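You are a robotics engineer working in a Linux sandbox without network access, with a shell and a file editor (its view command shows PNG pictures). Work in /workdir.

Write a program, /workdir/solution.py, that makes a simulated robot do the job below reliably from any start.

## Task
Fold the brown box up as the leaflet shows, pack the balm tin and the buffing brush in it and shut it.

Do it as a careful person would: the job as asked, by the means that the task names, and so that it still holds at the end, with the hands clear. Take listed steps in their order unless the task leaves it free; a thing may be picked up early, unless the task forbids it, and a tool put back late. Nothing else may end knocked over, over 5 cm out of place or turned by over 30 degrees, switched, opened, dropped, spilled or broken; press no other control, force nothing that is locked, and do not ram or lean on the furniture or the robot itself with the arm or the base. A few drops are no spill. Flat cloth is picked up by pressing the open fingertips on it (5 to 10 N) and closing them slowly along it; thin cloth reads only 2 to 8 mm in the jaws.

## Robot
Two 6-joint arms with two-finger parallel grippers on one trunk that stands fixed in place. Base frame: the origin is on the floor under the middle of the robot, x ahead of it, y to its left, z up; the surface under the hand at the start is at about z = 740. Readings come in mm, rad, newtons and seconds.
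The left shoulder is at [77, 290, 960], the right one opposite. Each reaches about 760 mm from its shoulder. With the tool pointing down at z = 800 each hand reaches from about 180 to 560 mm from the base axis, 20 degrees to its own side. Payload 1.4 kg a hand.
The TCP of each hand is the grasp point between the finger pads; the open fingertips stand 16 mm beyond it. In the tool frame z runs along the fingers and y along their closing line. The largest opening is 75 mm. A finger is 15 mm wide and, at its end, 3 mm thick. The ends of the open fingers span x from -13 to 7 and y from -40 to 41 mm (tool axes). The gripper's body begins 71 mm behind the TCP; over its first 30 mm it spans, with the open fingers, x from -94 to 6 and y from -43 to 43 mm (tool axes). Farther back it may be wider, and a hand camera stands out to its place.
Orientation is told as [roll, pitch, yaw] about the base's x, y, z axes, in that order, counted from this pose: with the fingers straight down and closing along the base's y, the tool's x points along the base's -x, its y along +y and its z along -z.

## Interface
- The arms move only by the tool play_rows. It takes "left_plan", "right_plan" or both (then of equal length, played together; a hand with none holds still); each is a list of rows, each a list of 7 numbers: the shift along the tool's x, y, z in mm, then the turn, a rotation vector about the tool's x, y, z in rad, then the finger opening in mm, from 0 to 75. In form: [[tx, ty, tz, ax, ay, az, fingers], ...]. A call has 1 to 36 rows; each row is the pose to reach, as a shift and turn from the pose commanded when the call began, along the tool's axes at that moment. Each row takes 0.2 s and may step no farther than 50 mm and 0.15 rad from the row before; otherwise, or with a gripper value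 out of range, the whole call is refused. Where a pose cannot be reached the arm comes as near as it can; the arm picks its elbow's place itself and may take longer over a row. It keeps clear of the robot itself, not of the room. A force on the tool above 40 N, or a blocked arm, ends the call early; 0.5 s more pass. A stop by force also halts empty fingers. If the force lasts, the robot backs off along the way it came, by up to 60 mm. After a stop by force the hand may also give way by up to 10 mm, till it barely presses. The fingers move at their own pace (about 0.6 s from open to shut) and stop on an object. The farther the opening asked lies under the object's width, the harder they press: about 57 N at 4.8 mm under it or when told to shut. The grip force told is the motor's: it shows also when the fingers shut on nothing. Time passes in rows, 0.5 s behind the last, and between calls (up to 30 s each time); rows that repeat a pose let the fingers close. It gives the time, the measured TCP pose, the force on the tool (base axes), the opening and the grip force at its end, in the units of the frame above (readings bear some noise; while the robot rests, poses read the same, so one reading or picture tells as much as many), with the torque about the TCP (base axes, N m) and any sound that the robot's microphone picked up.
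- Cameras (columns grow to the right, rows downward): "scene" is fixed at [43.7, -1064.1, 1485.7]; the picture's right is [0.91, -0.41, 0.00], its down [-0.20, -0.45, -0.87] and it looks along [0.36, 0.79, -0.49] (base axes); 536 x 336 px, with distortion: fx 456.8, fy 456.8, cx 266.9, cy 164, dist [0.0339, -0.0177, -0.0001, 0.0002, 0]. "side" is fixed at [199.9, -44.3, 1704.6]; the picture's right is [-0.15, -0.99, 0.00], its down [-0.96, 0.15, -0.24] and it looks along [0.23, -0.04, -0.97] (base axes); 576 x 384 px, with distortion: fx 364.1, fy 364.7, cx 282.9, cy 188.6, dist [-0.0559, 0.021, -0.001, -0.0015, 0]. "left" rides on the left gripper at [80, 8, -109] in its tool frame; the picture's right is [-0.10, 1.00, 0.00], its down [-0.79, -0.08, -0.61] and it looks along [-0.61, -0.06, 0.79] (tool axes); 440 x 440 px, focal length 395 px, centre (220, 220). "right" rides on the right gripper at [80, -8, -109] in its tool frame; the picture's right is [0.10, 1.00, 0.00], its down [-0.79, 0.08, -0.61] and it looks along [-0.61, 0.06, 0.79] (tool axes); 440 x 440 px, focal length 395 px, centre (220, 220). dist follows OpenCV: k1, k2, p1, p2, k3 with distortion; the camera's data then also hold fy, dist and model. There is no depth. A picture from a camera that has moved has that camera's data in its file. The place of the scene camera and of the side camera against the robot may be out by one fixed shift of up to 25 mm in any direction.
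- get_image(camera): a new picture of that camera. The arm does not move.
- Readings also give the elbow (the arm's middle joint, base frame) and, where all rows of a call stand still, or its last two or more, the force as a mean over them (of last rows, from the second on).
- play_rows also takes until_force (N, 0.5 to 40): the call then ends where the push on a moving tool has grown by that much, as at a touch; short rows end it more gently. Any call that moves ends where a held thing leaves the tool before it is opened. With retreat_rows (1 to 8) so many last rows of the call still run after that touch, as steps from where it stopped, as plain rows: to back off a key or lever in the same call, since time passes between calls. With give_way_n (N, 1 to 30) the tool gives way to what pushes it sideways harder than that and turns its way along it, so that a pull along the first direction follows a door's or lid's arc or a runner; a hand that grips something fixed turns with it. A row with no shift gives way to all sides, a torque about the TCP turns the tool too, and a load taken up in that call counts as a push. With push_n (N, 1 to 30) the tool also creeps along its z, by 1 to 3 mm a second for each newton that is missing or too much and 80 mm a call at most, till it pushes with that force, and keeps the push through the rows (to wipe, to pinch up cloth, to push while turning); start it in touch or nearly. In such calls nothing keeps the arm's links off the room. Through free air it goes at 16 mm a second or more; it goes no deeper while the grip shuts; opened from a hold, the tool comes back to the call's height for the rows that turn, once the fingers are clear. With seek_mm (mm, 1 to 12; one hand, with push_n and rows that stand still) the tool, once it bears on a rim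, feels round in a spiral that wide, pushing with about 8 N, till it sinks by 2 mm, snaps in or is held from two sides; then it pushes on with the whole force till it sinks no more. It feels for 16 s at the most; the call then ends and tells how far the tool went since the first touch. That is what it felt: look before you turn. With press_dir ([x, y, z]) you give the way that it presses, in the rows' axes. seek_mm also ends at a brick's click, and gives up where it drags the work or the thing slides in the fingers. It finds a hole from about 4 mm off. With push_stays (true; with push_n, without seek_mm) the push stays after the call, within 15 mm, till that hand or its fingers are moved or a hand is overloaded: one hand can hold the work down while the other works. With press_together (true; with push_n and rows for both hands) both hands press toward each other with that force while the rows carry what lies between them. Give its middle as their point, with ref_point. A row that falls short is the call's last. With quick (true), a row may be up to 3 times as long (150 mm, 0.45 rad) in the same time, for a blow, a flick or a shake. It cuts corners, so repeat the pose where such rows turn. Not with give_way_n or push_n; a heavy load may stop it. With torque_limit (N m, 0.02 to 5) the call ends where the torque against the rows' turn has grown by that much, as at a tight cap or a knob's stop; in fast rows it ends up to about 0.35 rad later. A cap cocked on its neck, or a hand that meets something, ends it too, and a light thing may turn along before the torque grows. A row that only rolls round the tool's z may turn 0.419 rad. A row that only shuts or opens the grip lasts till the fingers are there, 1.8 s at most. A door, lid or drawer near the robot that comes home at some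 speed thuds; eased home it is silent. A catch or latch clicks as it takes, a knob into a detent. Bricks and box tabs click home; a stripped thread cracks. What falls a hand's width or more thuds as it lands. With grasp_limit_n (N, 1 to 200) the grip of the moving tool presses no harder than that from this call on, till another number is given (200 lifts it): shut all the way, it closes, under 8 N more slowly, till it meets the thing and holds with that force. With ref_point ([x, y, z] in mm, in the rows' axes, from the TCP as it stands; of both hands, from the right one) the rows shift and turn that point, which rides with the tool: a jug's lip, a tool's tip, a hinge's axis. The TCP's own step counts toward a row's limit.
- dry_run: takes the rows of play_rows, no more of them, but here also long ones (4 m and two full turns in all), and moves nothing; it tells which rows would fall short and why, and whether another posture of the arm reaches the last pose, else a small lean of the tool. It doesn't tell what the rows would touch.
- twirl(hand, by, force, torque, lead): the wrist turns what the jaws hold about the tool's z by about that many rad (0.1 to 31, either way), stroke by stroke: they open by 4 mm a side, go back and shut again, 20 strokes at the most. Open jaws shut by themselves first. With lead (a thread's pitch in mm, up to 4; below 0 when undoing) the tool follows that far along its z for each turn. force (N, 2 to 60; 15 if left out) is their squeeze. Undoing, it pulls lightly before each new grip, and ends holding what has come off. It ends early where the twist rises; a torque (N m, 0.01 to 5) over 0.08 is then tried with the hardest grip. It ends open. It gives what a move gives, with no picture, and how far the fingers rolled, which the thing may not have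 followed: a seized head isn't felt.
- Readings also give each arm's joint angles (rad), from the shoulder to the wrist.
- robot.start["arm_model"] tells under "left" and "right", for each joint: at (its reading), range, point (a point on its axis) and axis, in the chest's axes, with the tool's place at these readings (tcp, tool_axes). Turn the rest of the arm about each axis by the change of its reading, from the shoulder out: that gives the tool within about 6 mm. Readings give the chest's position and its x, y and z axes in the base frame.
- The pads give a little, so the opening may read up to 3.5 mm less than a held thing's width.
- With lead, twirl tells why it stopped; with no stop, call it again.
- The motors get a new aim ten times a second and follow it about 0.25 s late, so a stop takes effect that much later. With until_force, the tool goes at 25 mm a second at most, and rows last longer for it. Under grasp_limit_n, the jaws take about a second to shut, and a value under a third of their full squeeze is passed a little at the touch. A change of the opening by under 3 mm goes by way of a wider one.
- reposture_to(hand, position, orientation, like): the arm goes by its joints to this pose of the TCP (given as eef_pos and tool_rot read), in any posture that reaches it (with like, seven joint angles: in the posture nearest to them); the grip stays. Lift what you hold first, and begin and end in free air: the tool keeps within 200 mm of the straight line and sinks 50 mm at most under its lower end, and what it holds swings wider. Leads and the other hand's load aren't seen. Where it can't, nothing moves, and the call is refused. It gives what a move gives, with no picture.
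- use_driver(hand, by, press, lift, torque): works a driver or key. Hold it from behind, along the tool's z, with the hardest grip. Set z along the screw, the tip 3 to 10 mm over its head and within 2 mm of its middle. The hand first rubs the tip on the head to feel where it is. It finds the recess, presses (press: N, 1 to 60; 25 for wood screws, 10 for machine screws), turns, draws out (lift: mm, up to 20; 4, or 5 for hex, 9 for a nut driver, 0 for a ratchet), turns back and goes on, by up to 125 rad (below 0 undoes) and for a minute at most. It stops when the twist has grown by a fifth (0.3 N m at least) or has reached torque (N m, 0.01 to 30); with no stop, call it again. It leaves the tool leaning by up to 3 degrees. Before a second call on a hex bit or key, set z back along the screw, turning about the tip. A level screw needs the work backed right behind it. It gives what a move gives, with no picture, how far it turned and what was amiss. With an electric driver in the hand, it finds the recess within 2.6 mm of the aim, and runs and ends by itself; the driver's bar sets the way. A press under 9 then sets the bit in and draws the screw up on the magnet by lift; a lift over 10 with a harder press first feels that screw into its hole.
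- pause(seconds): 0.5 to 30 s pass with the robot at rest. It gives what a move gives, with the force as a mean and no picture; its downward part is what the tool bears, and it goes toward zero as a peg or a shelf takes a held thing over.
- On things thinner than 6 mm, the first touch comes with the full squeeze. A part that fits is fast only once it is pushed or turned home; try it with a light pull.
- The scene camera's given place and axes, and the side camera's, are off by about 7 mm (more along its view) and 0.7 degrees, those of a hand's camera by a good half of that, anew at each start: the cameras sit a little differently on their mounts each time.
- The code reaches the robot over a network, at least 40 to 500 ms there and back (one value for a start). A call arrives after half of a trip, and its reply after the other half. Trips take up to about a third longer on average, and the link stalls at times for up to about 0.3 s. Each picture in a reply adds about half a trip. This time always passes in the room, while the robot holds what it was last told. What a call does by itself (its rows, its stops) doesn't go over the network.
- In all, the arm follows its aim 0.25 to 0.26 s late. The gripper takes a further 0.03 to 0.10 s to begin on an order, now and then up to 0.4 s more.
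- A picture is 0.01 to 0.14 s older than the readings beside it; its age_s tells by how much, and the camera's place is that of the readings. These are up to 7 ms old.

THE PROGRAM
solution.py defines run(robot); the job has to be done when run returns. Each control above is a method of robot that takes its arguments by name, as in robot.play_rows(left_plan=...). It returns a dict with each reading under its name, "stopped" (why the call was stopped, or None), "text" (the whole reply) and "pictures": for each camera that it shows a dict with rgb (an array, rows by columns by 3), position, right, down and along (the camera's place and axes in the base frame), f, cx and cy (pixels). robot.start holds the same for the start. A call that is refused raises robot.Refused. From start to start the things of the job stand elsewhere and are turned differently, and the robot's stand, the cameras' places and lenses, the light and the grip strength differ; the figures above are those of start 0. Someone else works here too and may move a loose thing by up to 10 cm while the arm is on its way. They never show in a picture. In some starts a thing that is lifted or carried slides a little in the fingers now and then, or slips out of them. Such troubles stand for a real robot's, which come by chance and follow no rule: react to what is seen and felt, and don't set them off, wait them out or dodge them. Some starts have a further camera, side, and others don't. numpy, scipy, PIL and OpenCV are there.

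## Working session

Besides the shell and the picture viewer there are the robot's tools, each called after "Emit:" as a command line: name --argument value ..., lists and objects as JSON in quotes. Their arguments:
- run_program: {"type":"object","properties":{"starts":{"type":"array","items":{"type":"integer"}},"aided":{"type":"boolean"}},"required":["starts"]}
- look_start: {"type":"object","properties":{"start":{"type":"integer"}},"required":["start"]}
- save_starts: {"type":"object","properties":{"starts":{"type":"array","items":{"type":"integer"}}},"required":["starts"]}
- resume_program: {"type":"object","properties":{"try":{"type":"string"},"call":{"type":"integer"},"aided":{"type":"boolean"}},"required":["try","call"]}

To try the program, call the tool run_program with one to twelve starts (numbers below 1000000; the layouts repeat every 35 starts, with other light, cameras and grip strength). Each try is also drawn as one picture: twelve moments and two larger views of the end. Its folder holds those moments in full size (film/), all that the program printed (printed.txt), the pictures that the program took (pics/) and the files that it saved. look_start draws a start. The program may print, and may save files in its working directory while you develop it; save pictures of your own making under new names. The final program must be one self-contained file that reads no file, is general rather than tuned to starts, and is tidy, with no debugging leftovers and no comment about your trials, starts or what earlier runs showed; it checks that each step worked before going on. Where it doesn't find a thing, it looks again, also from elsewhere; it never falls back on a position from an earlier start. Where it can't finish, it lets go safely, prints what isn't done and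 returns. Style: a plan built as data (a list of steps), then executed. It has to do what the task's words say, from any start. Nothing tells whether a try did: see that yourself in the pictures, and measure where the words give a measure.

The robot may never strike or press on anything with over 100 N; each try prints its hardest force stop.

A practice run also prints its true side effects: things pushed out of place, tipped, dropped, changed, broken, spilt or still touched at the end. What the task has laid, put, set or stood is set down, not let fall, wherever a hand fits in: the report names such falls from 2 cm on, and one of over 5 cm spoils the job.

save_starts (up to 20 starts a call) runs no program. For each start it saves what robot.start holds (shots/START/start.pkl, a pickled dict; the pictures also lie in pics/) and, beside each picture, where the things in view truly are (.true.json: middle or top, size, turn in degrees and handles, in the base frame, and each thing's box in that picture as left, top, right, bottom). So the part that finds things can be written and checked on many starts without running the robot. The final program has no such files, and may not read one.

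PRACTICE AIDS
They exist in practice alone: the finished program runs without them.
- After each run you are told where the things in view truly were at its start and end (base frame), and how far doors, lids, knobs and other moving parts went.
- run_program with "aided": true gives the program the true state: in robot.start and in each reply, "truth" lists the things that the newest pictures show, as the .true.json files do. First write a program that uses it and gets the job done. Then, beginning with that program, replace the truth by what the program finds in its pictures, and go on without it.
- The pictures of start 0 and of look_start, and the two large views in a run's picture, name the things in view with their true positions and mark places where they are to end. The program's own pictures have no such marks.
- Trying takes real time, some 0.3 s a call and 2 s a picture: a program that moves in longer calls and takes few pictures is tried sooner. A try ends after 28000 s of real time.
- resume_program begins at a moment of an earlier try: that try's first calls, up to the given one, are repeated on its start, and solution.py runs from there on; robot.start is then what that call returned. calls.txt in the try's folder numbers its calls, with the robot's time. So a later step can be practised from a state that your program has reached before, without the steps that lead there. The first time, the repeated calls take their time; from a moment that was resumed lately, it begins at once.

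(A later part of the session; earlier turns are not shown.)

```bash
cd /workdir; wc -l src/*.py; cat tools/mk.sh; cat dev/f2.py; cat dev/f1.py; cat dev/x.py
```

```text
    94 src/a_math.py
   155 src/b_kin.py
   169 src/c_box.py
   229 src/d_arm.py
   208 src/e_moves.py
    57 src/f_room.py
   184 src/g_plan.py
   442 src/h_vision.py
   128 src/i1_work.py
   225 src/i2_look.py
   135 src/i3_job.py
   360 src/j_steps.py
  2386 total
#!/bin/bash
cd /workdir; cat src/*.py dev/x.py dev/resume.py dev/$1.py > solution.py; python3 -c "import ast;ast.parse(open('solution.py').read())"
def main(j,L,R):
    quick(j)
    for title,chains in PLAN: j.complete(chains)
def main(j,L,R):
    j.survey()
    for title,chains in PLAN: j.complete(chains)
import pickle, builtins, traceback, time, inspect, zlib, base64
np.set_printoptions(precision=2,suppress=True,linewidth=200)
_LOG=[]
def print(*a): _LOG.append(re.sub(r' \(the readings.*|: the force on the tool passed its limit|stopped in |\(\w+ hand\)','',' '.join(str(x) for x in a)))
TN={n:'brown box '+{'flap':'lid flap','right wing':'right lid wing','left wing':'left lid wing'}.get(n,n) for n in PANELS if n!='base' and 'tab' not in n}
ORDER=['right side','left side','right front ear','left front ear','right back ear','left back ear','front wall','wall top','inner wall','back wall','lid','right wing','left wing','flap']
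ITEMS={'tin':'balm tin','brush':'buffing brush'}
def known(*a): return Box((0,0,0),dict(zip(ORDER,a)))
def show(box): return f'{box.place[:2].round(0)} {round(np.degrees(wrap(box.place[2])))} '+' '.join(str(round(box.angles[n]))+(' |' if i in(1,5,8,10) else '') for i,n in enumerate(ORDER))
def _traced(cls):
    old=cls.run
    def run(self,job,arm,*a):
        print(self.title.replace('the ','').replace(' off table',''),arm.name[0].upper(),'%.1f/%.1f'%(_C[0].score,_C[0].value) if _C else ''); return old(self,job,arm,*a)
    cls.run=run
_C=[]
for _c in Step.__subclasses__(): _traced(_c)
_bc=best_choices
def best_choices(teams,room,places,tries=2):
    r=_bc(teams,room,places,tries)
    if tries==8: _C[:]=[r[0]] if not _C or _C[0].value<r[0].value or getattr(_C[0],'t',0)!=len(_LOG) else _C; _C[0].t=len(_LOG)
    return r
_fl=Routes.first_leg
def _first_leg(s,goal):
    h,m,p=_fl(s,goal); print('slide',h.name,getattr(m.how,'name','press'),'to',p[-1,:2].round(0),round(np.degrees(wrap(p[-1,2]))),'goal',s.places[goal,:2].round(0),round(np.degrees(wrap(s.places[goal,2]))),'cost',round(s.costs[goal]),'of',len(s.places)); return h,m,p
Routes.first_leg=_first_leg
class Counting:
    def __init__(s,robot): s.robot=robot; s.start=robot.start; s.Refused=robot.Refused; s.n=0; s.shots=[]; s.truth={t['name']:t for t in robot.start.get('truth',[])}; s.last=robot.start; s.fresh=set(s.truth); s.tape=[]; s.job=None
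    def __getattr__(s,k):
        def f(**a):
            r=getattr(s.robot,k)(**a); s.n+=1
            if k!='get_image': s.last=r; s.fresh=set()
            T={t['name']:t for t in r.get('truth',[])}; s.truth.update(T); s.fresh|=set(T)
            if k=='get_image': s.shots.append((a['camera'],s.n,{q:v for q,v in s.last.items() if q not in('pictures','truth','arm_model')},r.get('truth')))
            else:
                b=s.truth.get('brown box'); fr=inspect.currentframe().f_back; who=[]
                while fr and len(who)<9: who.append(fr.f_code.co_name); fr=fr.f_back
                s.tape.append(dict(n=s.n,k=k,a={q:(len(v) if 'plan' in q else v) for q,v in a.items()},r={q:v for q,v in r.items() if q not in('pictures','truth','arm_model')},who=[w for w in who if w not in('call','play','follow','main','complete','<module>','_split_play')],
                    box=b and (b['centre'],b['yaw'],b.get('tilt',0),{n:s.truth[t]['now'] for n,t in TN.items() if t in s.truth}),items={n:s.truth[t]['centre'] for n,t in ITEMS.items() if t in s.truth},log=len(_LOG)))
            return r
        return f
_play=Arm.play
SPLIT=[0]
def _split_play(s,rows,carrying=False,**o):
    rows=subdivided(s.aim,rows,46.); n=SPLIT[0] or 999
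    for i in range(0,len(rows),n):
        try: _play(s,rows[i:i+n],carrying,**o)
        finally:
            if getattr(s.link.robot,'tape',None) and isinstance(s.link.robot.tape,list): s.link.robot.tape[-1]['aim']=rows[i:i+n][-1]
Arm.play=_split_play
RESUME={}
def restore(j):
    k=min(RESUME,key=lambda t:abs(t-j.link.reply['time'])); S=pickle.loads(zlib.decompress(base64.b64decode(RESUME[k]))); j.tag=S['tag']
    for h,a in j.arms.items(): a.cal=S['cal'][h]; a.mount=S['mount'][h]
    j.scene_twist=S['twist']; j.off=S['off']; j.bench=Room(*S['room']); j.mapped=True; j.box=Box(*S['box'][1:]); j.link.clicks=S['clicks']; j.parked=S['parked']
    for n,(_,p,k) in S['items'].items(): j.items[n].place,j.items[n].packed=p,k
    if j.link.robot.truth: j.set_box(j.true_box())
    print('resumed',j.tag,show(j.box))
Link.calls=property(lambda s:s.robot.n)
class X(Job):
    FIX=True
    def __init__(s,robot): super().__init__(robot); s.t0=time.process_time(); s.off=0*UP; s.records=[]
    def true_box(s):
        r=s.link.robot; T=r.truth; b=s.box.bent({n:T[k]['now'] for n,k in TN.items() if k in r.fresh})
        return b.at(vec(*T['brown box']['centre'][:2],np.radians(T['brown box']['yaw']))+s.off) if 'brown box' in r.fresh else b
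    def errors(s,small=False):
        t=s.true_box(); d=t.to_own(s.box.origin)[:2]; dy=np.degrees(wrap(s.box.place[2]-t.place[2])); e={n:round(s.box.angles[n]-t.angles[n]) for n in ORDER if abs(s.box.angles[n]-t.angles[n])>4.5}
        o=f'd{d.round().astype(int)}{dy:+.0f}' if norm(d)>2.5 or abs(dy)>1.3 else ''
        if e and not small: o+=' '+' '.join(f'{"".join(w[0] for w in n.split())}{v:+d}' for n,v in e.items())
        T=s.link.robot.truth
        if T.get('brown box',{}).get('tilt'): o+=f' tilt{T["brown box"]["tilt"]}'
        for n,k in ITEMS.items():
            it=s.items[n]
            if k in s.link.robot.fresh and not small and (it.place is None or norm(it.place[:2]-s.off[:2]-T[k]['centre'][:2])>8): o+=f' {n} {None if it.place is None else (it.place[:2]-T[k]["centre"][:2]).round()}'
        return t,o,norm(d)>8 or abs(dy)>4 or any(abs(v)>12 for v in e.values())
    def survey(s):
        super().survey()
        if 'brown box' in s.link.robot.truth:
            b=s.link.robot.truth['brown box']; s.off=s.box.place-vec(*b['centre'][:2],np.radians(b['yaw'])); s.off[2]=wrap(s.off[2]); print('survey off',s.off*vec(1,1,57.3),s.errors()[1],'calls',s.link.calls)
    def record(s,kind,watched,f):
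        rec=dict(kind=kind,watched=watched,box=s.box,items=copy.deepcopy(s.items),first=len(s.link.robot.shots),parked=set(s.parked),call=s.link.calls); s.records.append(rec)
        try: f()
        finally: rec.update(last=len(s.link.robot.shots),got=s.box,after=(s.link.calls,s.link.reply['time'],copy.deepcopy(_plain(s.items)),set(s.parked),s.link.clicks),true=s.true_box() if s.link.robot.truth else None)
    def look(s,watched=()):
        s.record('look',watched,lambda:Job.look(s,watched)); o=''
        if s.link.robot.truth:
            t,o,bad=s.errors()
            if bad and s.FIX: o+=' FIXED'; s.set_box(t)
        r=s.records[-1]; print(f' #{len(s.records)-1} c{s.link.calls}',show(s.box),'ck%d'%s.link.clicks if s.link.clicks else '','x%d'%((r['last']-r['first'])//2) if r['last']-r['first']>2 else '','!'+o if o else '')
    def glance(s,arm):
        s.record('glance',(),lambda:Job.glance(s,arm))
        if s.link.robot.truth:
            t,o,bad=s.errors(True)
            if o: print(f'   glance #{len(s.records)-1}',o)
    def note(s,l,arm=None,*names):
        b=s.true_box(); o=f'{l} t{s.link.reply["time"]:.0f}'
        if arm: o+=f' tip {b.to_own(arm.now().tip).round(0)} F {(arm.force@b.axes).round(0)} g {arm.gap}'
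        print(o,[round(b.angles[k]) for n in names for k in creases(n,0)],s.link.clicks)
def _plain(x):
    if isinstance(x,Box): return ('box',x.place,x.angles)
    if isinstance(x,Item): return ('item',x.place,x.packed)
    if isinstance(x,dict): return {k:_plain(v) for k,v in x.items()}
    if isinstance(x,list): return [_plain(v) for v in x]
    return x
def run(robot):
    j=X(Counting(robot)); j.store={}
    try: main(j,j.arms['left'],j.arms['right'])
    except Exception as e: print(repr(e),[(f.name,f.lineno) for f in traceback.extract_tb(e.__traceback__)],[l for l in j.link.reply['text'].split('\n') if 'short' in l]); builtins.print('ERR')
    j.store.update(tape=j.link.robot.tape,log=_LOG,shots=j.link.robot.shots,records=_plain(j.records),start={k:v for k,v in robot.start.items() if k!='pictures'},cal={h:a.cal for h,a in j.arms.items()},mount={h:a.mount for h,a in j.arms.items()},twist=j.scene_twist,off=j.off,room=j.bench and (j.bench.top,j.bench.low,j.bench.tall))
    print('end t',j.link.reply['time'],'cpu',round(time.process_time()-j.t0))
    open('log.txt','w').write('\n'.join(_LOG)); pickle.dump(j.store,open('store.pkl','wb'))
def quick(j):
    """stored survey; the truth stands in for the pictures"""
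    r=j.link.reply; k=min(RESUME,key=lambda t:abs(t-sum(r['left_eef_pos'])-3*sum(r['right_eef_pos']))); S=pickle.loads(zlib.decompress(base64.b64decode(RESUME[k])))
    for h,a in j.arms.items(): a.cal=S['cal'][h]; a.mount=S['mount'][h]
    j.scene_twist=S['twist']; j.off=S['off']; j.bench=Room(*S['room']); j.mapped=True; j.box=Box((0,0,0)); blind(j); j.glance(None); print('survey stored',S['tag'])
def blind(j):
    def glance(arm):
        T=j.link.robot.truth; b=Box(vec(*T['brown box']['centre'][:2],np.radians(T['brown box']['yaw']))+j.off,{n:T[k]['now'] for n,k in TN.items() if k in T})
        old=j.box; j.box=b if arm is None else old.at(b.place)
        for n,k in ITEMS.items():
            if k in T: j.items[n].place=vec(*T[k]['centre'][:2],np.radians(T[k]['yaw']))+j.off
    def look(watched=()):
        j.link.wait(.5); glance(None); j.box=j.box.relaxed(); print(f' c{j.link.calls}',show(j.box),'ck%d'%j.link.clicks if j.link.clicks else '')
        j.records.append(dict(kind='look',call=j.link.calls-1,got=j.box,items=copy.deepcopy(j.items),parked=set(j.parked),after=(j.link.calls,j.link.reply['time'],copy.deepcopy(_plain(j.items)),set(j.parked),j.link.clicks)))
    j.glance=glance; j.look=look; j.glance_at=lambda arm,item:None
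```

```bash
cd /workdir; cat src/a_math.py src/c_box.py src/d_arm.py
```

```text
import collections
import copy
import functools
import itertools
import re

import cv2
import numpy as np
from scipy import ndimage
from scipy.optimize import least_squares
from scipy.sparse import csr_matrix
from scipy.sparse.csgraph import dijkstra
from scipy.spatial import cKDTree
from scipy.spatial.transform import Rotation

# ---------------------------------------------------------------- geometry


def vec(*values):
    return np.array(values, float)


EX, EY, UP = np.eye(3)
HAND_DOWN = np.diag([-1., 1., -1.])
TABLE = 740.


def unit(v):
    return v / np.linalg.norm(v, axis=-1, keepdims=True)


def norm(v):
    return np.linalg.norm(v, axis=-1)


def cos_sin(degrees):
    return np.cos(np.radians(degrees)), np.sin(np.radians(degrees))


def turn(rotation_vector):
    return Rotation.from_rotvec(rotation_vector).as_matrix()


def turn_vector(matrix):
    return Rotation.from_matrix(matrix).as_rotvec()


def about(axis, angle):
    """Rotation matrices about a coordinate axis, for any array of angles in rad."""
    i, j = (axis + 1) % 3, (axis + 2) % 3
    matrix = np.zeros(np.shape(angle) + (3, 3))
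    matrix[..., axis, axis] = 1
    matrix[..., i, i] = matrix[..., j, j] = np.cos(angle)
    matrix[..., j, i] = np.sin(angle)
    matrix[..., i, j] = -matrix[..., j, i]
    return matrix


def apply(matrix, v):
    return np.einsum('...ij,...j->...i', matrix, v)


def wrap(angle):
    return (angle + np.pi) % (2 * np.pi) - np.pi


def tool_axes(pointing, closing):
    z = unit(pointing)
    y = unit(closing - z * (z @ closing))
    return np.c_[np.cross(y, z), y, z]


def to_segment(points, a, b):
    """Distance of points [..., n, 3] from the segments a-b [..., 3]."""
    d = (b - a)[..., None, :]
    w = points - a[..., None, :]
    t = np.clip((w * d).sum(-1) / (d * d).sum(-1), 0, 1)
    return norm(w - t[..., None] * d)


def grid(*axes):
    return np.stack(np.meshgrid(*axes, indexing='ij'), -1)


def on_places(places, points):
    """Points [..., 3] of a thing, for each of its places [n, (x, y, yaw)] on the table: [n, ..., 3]."""
    places = places.reshape((-1,) + (1,) * (points.ndim - 1) + (3,))
    return apply(about(2, places[..., 2]), points) + places * vec(1, 1, 0) + TABLE * UP


class Trouble(Exception):
    """A step that did not go as planned."""


# ---------------------------------------------------------------- the box

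CARD, BOX_HEIGHT = 3., 46.


class Panel:
    """A panel of the flat blank. In the box's axes x runs across and y towards the lid."""

    def __init__(self, parent, hinge, outward, outline):
        self.parent = parent
        self.hinge = vec(*hinge, CARD / 2)
        self.outward = vec(*outward, 0)
        self.along = np.cross(self.outward, UP)
        self.outline = np.c_[outline, np.full(len(outline), CARD / 2)]
        x, y = self.outline[:, :2].T
        if x @ np.roll(y, -1) < y @ np.roll(x, -1):
            self.outline = self.outline[::-1]
        self.length = ((self.outline - self.hinge) @ self.outward).max()

    def turned(self, angle):
        c, s = cos_sin(angle)
        out = self.outward
        return np.outer(self.along, self.along) + np.outer(c * out + s * UP, out) + np.outer(c * UP - s * out, UP)


def symmetric(*half):
    return list(half) + [(-x, y) for x, y in half[::-1]]


def blank_panels():
    panels = {
        'base': Panel(None, (0, 0), (0, 1), symmetric((91.5, -71.5), (91.5, 71.5))),
        'front wall': Panel('base', (0, -71.5), (0, -1), symmetric((92.5, -71.5), (93.3, -114.5))),
        'wall top': Panel('front wall', (0, -114.5), (0, -1), symmetric((88.6, -114.5), (88.8, -121.3))),
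        'inner wall': Panel('wall top', (0, -121.3), (0, -1), symmetric((88.8, -121.3), (86.1, -162.8))),
        'back wall': Panel('base', (0, 71.5), (0, 1), symmetric((91.8, 71.5), (91.9, 114.6))),
        'lid': Panel('back wall', (0, 114.6), (0, 1), symmetric((87, 114.6), (87, 247.5))),
        'flap': Panel('lid', (0, 247.5), (0, 1), symmetric((83.3, 247.5), (70.9, 284.1)))}
    for name, s in (('right', 1), ('left', -1)):
        def mirrored(*outline):
            return [(s * x, y) for x, y in outline]
        side = name + ' side'
        panels[side] = Panel('base', (91.5 * s, 0), (s, 0), mirrored((91.5, -68), (135, -68), (135, 68), (91.5, 68)))
        panels[name + ' front ear'] = Panel(side, (114 * s, -68), (0, -1), mirrored(
            (94.8, -68), (94.8, -124.5), (122.8, -124.5), (133, -103.9), (132.8, -68)))
        panels[name + ' back ear'] = Panel(side, (114 * s, 68), (0, 1), mirrored(
            (94.8, 68), (94.8, 119.5), (123.1, 119.5), (133.1, 99), (132.9, 68)))
        panels[name + ' wing'] = Panel('lid', (87 * s, 194), (s, 0), mirrored(
            (87, 120.1), (99.7, 125.5), (111.1, 138.6), (122.6, 159.7), (122.6, 229), (87, 242.5)))
        panels[name + ' tab'] = Panel('inner wall', (50 * s, -162.8), (0, -1), mirrored(
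            (33, -162.8), (34, -165.8), (66, -165.8), (67, -162.8)))
    return panels


PANELS = blank_panels()
CREASES = [name for name in PANELS if name != 'base' and 'tab' not in name]
SIDES, WINGS = ('right side', 'left side'), ('right wing', 'left wing')
OUTER_CREASES = [name for name in CREASES if 'ear' not in name]


def inside(outline, points, slack=0.):
    """Which points lie within a convex outline that runs anticlockwise."""
    a = outline[:, :2]
    d = unit(np.roll(a, -1, 0) - a)
    w = points[..., None, :2] - a
    return (d[:, 0] * w[..., 1] - d[:, 1] * w[..., 0] > -slack).all(-1)


def panel_points(panel, spacing):
    """Points spread over a panel and along its rim."""
    low, high = panel.outline.min(0), panel.outline.max(0)
    spread = grid(np.arange(low[0], high[0], spacing), np.arange(low[1], high[1], spacing), [CARD / 2]).reshape(-1, 3)
    rim = [np.linspace(a, b, int(norm(b - a) / spacing) + 1, endpoint=False)
           for a, b in zip(panel.outline, np.roll(panel.outline, -1, 0))]
    return np.vstack(rim + [spread[inside(panel.outline, spread, -spacing / 3)]])


PANEL_POINTS = {name: panel_points(panel, 12.) for name, panel in PANELS.items()}


def creases(name, angle):
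    """The inner wall bends at both edges of the wall's top."""
    return {'wall top': angle / 2, name: angle / 2} if name == 'inner wall' else {name: angle}


def hangs_on(name, parents):
    return name is not None and (name in parents or hangs_on(PANELS[name].parent, parents))


class Placed:
    """Something that stands on the table at a place (x, y, yaw)."""

    place = None

    @property
    def origin(self):
        return vec(*self.place[:2], TABLE)

    @property
    def axes(self):
        return about(2, self.place[2])

    def to_world(self, points):
        return points @ self.axes.T + self.origin

    def to_own(self, points):
        return (points - self.origin) @ self.axes

    def at(self, place):
        moved = copy.copy(self)
        moved.place = np.array(place, float)
        return moved


class Box(Placed):
    """The box's place and the angle of each crease in degrees."""

    def __init__(self, place, angles=None):
        self.place = np.array(place, float)
        self.angles = {name: 0. for name in PANELS}
        self.angles.update(angles or {})

    def bent(self, angles):
        return Box(self.place, {**self.angles, **angles})

    def relaxed(self):
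        """The table keeps all but the ears from bending backwards."""
        return self.bent({name: max(self.angles[name], 0.) for name in OUTER_CREASES})

    def bend(self, name):
        return sum(self.angles[crease] for crease in creases(name, 0))

    def folds(self):
        """For each panel the rotation and shift that take it from the flat blank to where it is now."""
        folds = {None: (np.eye(3), np.zeros(3))}
        for name, panel in PANELS.items():
            rotation, shift = folds[panel.parent]
            own = panel.turned(self.angles[name])
            folds[name] = rotation @ own, shift + rotation @ (panel.hinge - own @ panel.hinge)
        return folds

    def point(self, name, flat):
        rotation, shift = self.folds()[name]
        return np.asarray(flat, float) @ rotation.T + shift

    def cloud(self, without=()):
        """Points all over the card in the box's axes, less the named panels and what hangs on them."""
        folds = self.folds()
        return np.vstack([points @ folds[name][0].T + folds[name][1]
                          for name, points in PANEL_POINTS.items() if not hangs_on(name, without)])


class Item(Placed):
    """A thing to pack: a block, or a disc if it is as wide as long."""

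    def __init__(self, name, size):
        self.name, self.size = name, vec(*size)
        self.round = size[0] == size[1]
        self.packed = False

    def outline(self, count=24):
        c, s = cos_sin(np.arange(count) * 360 / count)
        power = 1 if self.round else .25
        return np.c_[np.sign(c) * abs(c) ** power, np.sign(s) * abs(s) ** power, 0 * c] * self.size / 2

    def cloud(self):
        rim = self.outline()
        return np.vstack([rim * shrink + height * self.size[2] * UP
                          for shrink, height in ((1, 0), (1, .5), (1, 1), (.5, 1))])
# ---------------------------------------------------------------- moving the arms


class Way:
    """A waypoint of the fingers' ends: place, tool axes, opening, and the force they are to exert at an offset."""

    def __init__(self, tip, axes, gap, force=0 * UP, offset=0 * UP):
        self.tip, self.axes, self.gap, self.force, self.offset = tip, axes, gap, force, offset

    def moved(self, shift=0 * UP, gap=None, force=0 * UP):
        return Way(self.tip + shift, self.axes, self.gap if gap is None else gap, force, self.offset)

    def back(self, distance, gap=None):
        return self.moved(-distance * self.axes[:, 2], gap)

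    def on(self, thing):
        """From a thing's axes into the world's."""
        axes = thing.axes
        return Way(thing.to_world(self.tip), axes @ self.axes, self.gap, axes @ self.force, axes @ self.offset)

    def seen_from(self, thing):
        return Way(thing.to_own(self.tip), thing.axes.T @ self.axes, self.gap)

    def balls(self, hand):
        balls = tool_balls(hand, self.gap)
        return self.tip + (balls[:, :3] - TIP) @ self.axes.T, balls[:, 3]


def subdivided(start, rows, step):
    """Rows of (TCP, axes, opening), with more put in so that none is longer than step mm."""
    tcp, axes = start
    fine = []
    for goal, goal_axes, gap in rows:
        spin = turn_vector(goal_axes @ axes.T)
        count = int(max(norm(goal - tcp) / step, norm(spin) / .14)) + 1
        fine += [(tcp + (goal - tcp) * t, turn(spin * t) @ axes, gap) for t in np.arange(1, count + 1) / count]
        tcp, axes = goal, goal_axes
    return fine


def camera_pose(picture):
    axes = np.c_[picture['right'], picture['down'], picture['along']]
    return vec(*picture['position']), Rotation.from_matrix(axes).as_matrix()


class Arm:
    def __init__(self, link, name):
        self.link, self.name = link, name
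        self.cal = CAL_MEAN.copy()
        self.aim = self.reading()
        self.aim_gap = min(self.gap, 75.)
        position, axes = camera_pose(link.reply['pictures'].get(name) or link.picture(name))
        self.mount = (position - self.aim[0]) @ self.aim[1], self.aim[1].T @ axes

    def read(self, what):
        return np.array(self.link.reply[f'{self.name}_{what}'], float)

    def reading(self):
        return self.read('eef_pos'), Rotation.from_euler('xyz', self.read('tool_rot')).as_matrix() @ HAND_DOWN

    @property
    def gap(self):
        return float(self.read('finger_gap'))

    @property
    def force(self):
        return self.read('contact_force')

    @property
    def q(self):
        return self.nearest_posture(*self.reading())

    def nearest_posture(self, tcp, axes):
        """A pose is told more finely than the joints' angles, but only these tell the posture for sure."""
        q, told = solve(self.name, tcp, axes), self.read('joint angles')[[0, 1, 3, 4, 5, 6]]
        return q if abs(q - told).max() < .1 else told

    def now(self):
        tcp, axes = true_pose(self.name, self.cal, self.q)
        return Way(tcp + axes @ TIP, axes, self.aim_gap)

    def posture_behind(self, position, axes):
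        """The joint readings that go with a camera pose as the robot tells it."""
        axes = axes @ self.mount[1].T
        return self.nearest_posture(position - axes @ self.mount[0], axes)

    def true_mount(self, cal):
        return self.mount[0] + cal[6:9], turn(cal[9:12] / 1000) @ self.mount[1]

    def true_camera(self, q, cal):
        (tcp, axes), (position, own) = true_pose(self.name, cal, q), self.true_mount(cal)
        return tcp + axes @ position, axes @ own

    def balls(self):
        """Balls that fill the whole arm as it stands."""
        centres, radii, points = arm_balls(self.name, true_angles(self.name, self.cal, self.q), round(self.gap))
        return np.vstack([centres, np.linspace(points[1], points[2], 6)]), np.r_[radii, [45] * 6]

    def posture(self, way):
        """The joint angles to ask for, so that the fingers truly get to the waypoint and exert its force."""
        goal = way.tip - way.axes @ TIP
        tcp, axes = goal, way.axes
        for _ in range(3):
            q = solve(self.name, tcp, axes)
            if joint_room(q) < -.08:
                raise Trouble(f'a place is out of the {self.name} arm\'s reach')
            true_tcp, true_axes = true_pose(self.name, self.cal, q)
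            tcp, axes = tcp + goal - true_tcp, way.axes @ true_axes.T @ axes
        _, _, points, joint_axes = chain(self.name, q)
        torque = (joint_axes * np.cross(way.tip + way.offset - points, way.force)).sum(1) / 1000
        return np.clip(q + torque * (1 / STIFFNESS + FLEX), Q_LOW + .002, Q_HIGH - .002)

    def play(self, rows, carrying=False, **options):
        """Runs rows of (TCP, axes, opening). Card that slips from between the fingers ends them only when carrying."""
        slips = 0
        while rows:
            rows = subdivided(self.aim, rows, 46.)
            part = rows[:36]
            tcp, axes = self.aim
            plan = [[*(axes.T @ (p - tcp)), *turn_vector(axes.T @ r), gap] for p, r, gap in part]
            reply = self.link.call('play_rows', **{self.name + '_plan': np.array(plan, float).tolist()}, **options)
            self.aim, self.aim_gap = part[-1][:2], part[-1][2]
            slipped = re.search(r'row (\d+).*held thing left', reply['stopped'] or '')
            short = re.search('.*short by.*', reply['text'])
            if reply['stopped'] or short and norm(self.reading()[0] - self.aim[0]) > 25:
                self.aim, self.aim_gap = self.reading(), min(self.gap, 75.)
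                slips += 1
                if carrying or not slipped or slips > 15:
                    raise Trouble(f'the {self.name} arm stopped ({reply["stopped"] or short[0]})')
            rows = rows[int(slipped[1]) - 1 if slipped else 36:]

    def follow(self, ways, step=30., **options):
        """Goes straight from waypoint to waypoint, by at most step mm a row."""
        rows = [(*chain(self.name, self.posture(way))[:2], way.gap) for way in ways]
        self.play(subdivided(self.aim, rows, step), **options)

    def track(self, ways, step=8., most=10.):
        """Goes from waypoint to waypoint, and makes up at each for what friction or a load left the hand short."""
        extra = 0 * UP
        for way in ways:
            self.follow([way.moved(extra, force=way.force)] * 2, step)
            extra = np.clip(extra + way.tip - self.now().tip, -most, most)

    def swing(self, postures, gap, **options):
        """Goes from posture to posture by the joints."""
        rows = []
        for a, b in zip(postures, postures[1:]):
            for count in range(1, 200):
                tcp, axes = chain(self.name, np.linspace(a, b, count + 1))[:2]
                spin = turn_vector(axes[1:] @ np.swapaxes(axes[:-1], 1, 2))
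                if norm(np.diff(tcp, axis=0)).max() < 42 and norm(spin).max() < .135:
                    break
            rows += [(p, r, gap) for p, r in zip(tcp[1:], axes[1:])]
        self.play(rows, **options)

    def grip(self, gap, rows=3, **options):
        self.play([(*self.aim, gap)] * rows, **options)

    def settle(self):
        """In free air: counts further moves from where the hand has got to."""
        self.aim = self.reading()

    def downward(self, force):
        """The options of a call that keeps pressing straight down. The arm's give makes it aim a little askew."""
        _, _, points, joint_axes = chain(self.name, self.q)
        levers = np.cross(joint_axes, self.now().tip - points)
        give = unit(-(levers[:, 2] / STIFFNESS) @ levers)
        return dict(push_n=-force * give[2], press_dir=(self.aim[1].T @ give).tolist())

    def hover(self, way, step=10.):
        """In free air: gets to a waypoint, and creeps on while friction leaves the hand aside of it."""
        for _ in range(4):
            self.follow([way] * 2, step)
            self.settle()
            if norm((self.now().tip - way.tip) * vec(1, 1, .6)) < 2.5:
                break

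    def land(self, way, force):
        """Sets the fingers down from just above, and presses."""
        self.hover(way.moved(8 * UP))
        self.follow([way.moved(3 * UP), way.moved(force=-UP * 3), way.moved(force=-UP * force * .5)])
        self.grip(way.gap, 8, **self.downward(force))

    def unload(self):
        """Stays in place, but stops pressing on whatever the hand bears on."""
        self.settle()
        if norm(self.force) > 9:
            way = self.now()
            self.follow([way.moved(force=self.force * part) for part in (.3, .6, .85)], step=10)
            self.settle()

    def rise(self, height):
        """Takes the hand up from whatever it bears on: straight, as far as the joints allow."""
        self.unload()
        way = self.now()
        ways = [way.moved(part * UP) for part in np.arange(height, 0, -12)[::-1]]
        ways = list(itertools.takewhile(lambda up: joint_room(solve_tip(self.name, up.tip, up.axes)) > 0, ways))
        self.follow(ways, step=13)
        self.settle()
        rest = height - 12 * len(ways)
        for out in (0, -30, -60, 30) if rest > 0 else ():
            if joint_room(raised(self.q, rest, out)) > -.01:
                self.swing([self.q, raised(self.q, rest, out)], way.gap)
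                self.settle()
                break


class Link:
    """The robot, its latest reply, and the number of clicks heard."""

    def __init__(self, robot):
        self.robot, self.reply = robot, robot.start
        self.clicks = 0

    def call(self, control, **arguments):
        try:
            self.reply = getattr(self.robot, control)(**arguments)
        except self.robot.Refused as refusal:
            raise Trouble(f'{control} was refused: {refusal}') from None
        self.clicks += sum(line.count('click') for line in self.reply['text'].splitlines() if 'heard' in line)
        return self.reply

    def wait(self, seconds):
        self.call('pause', seconds=seconds)

    def picture(self, camera):
        return self.robot.get_image(camera=camera)['pictures'][camera]
```

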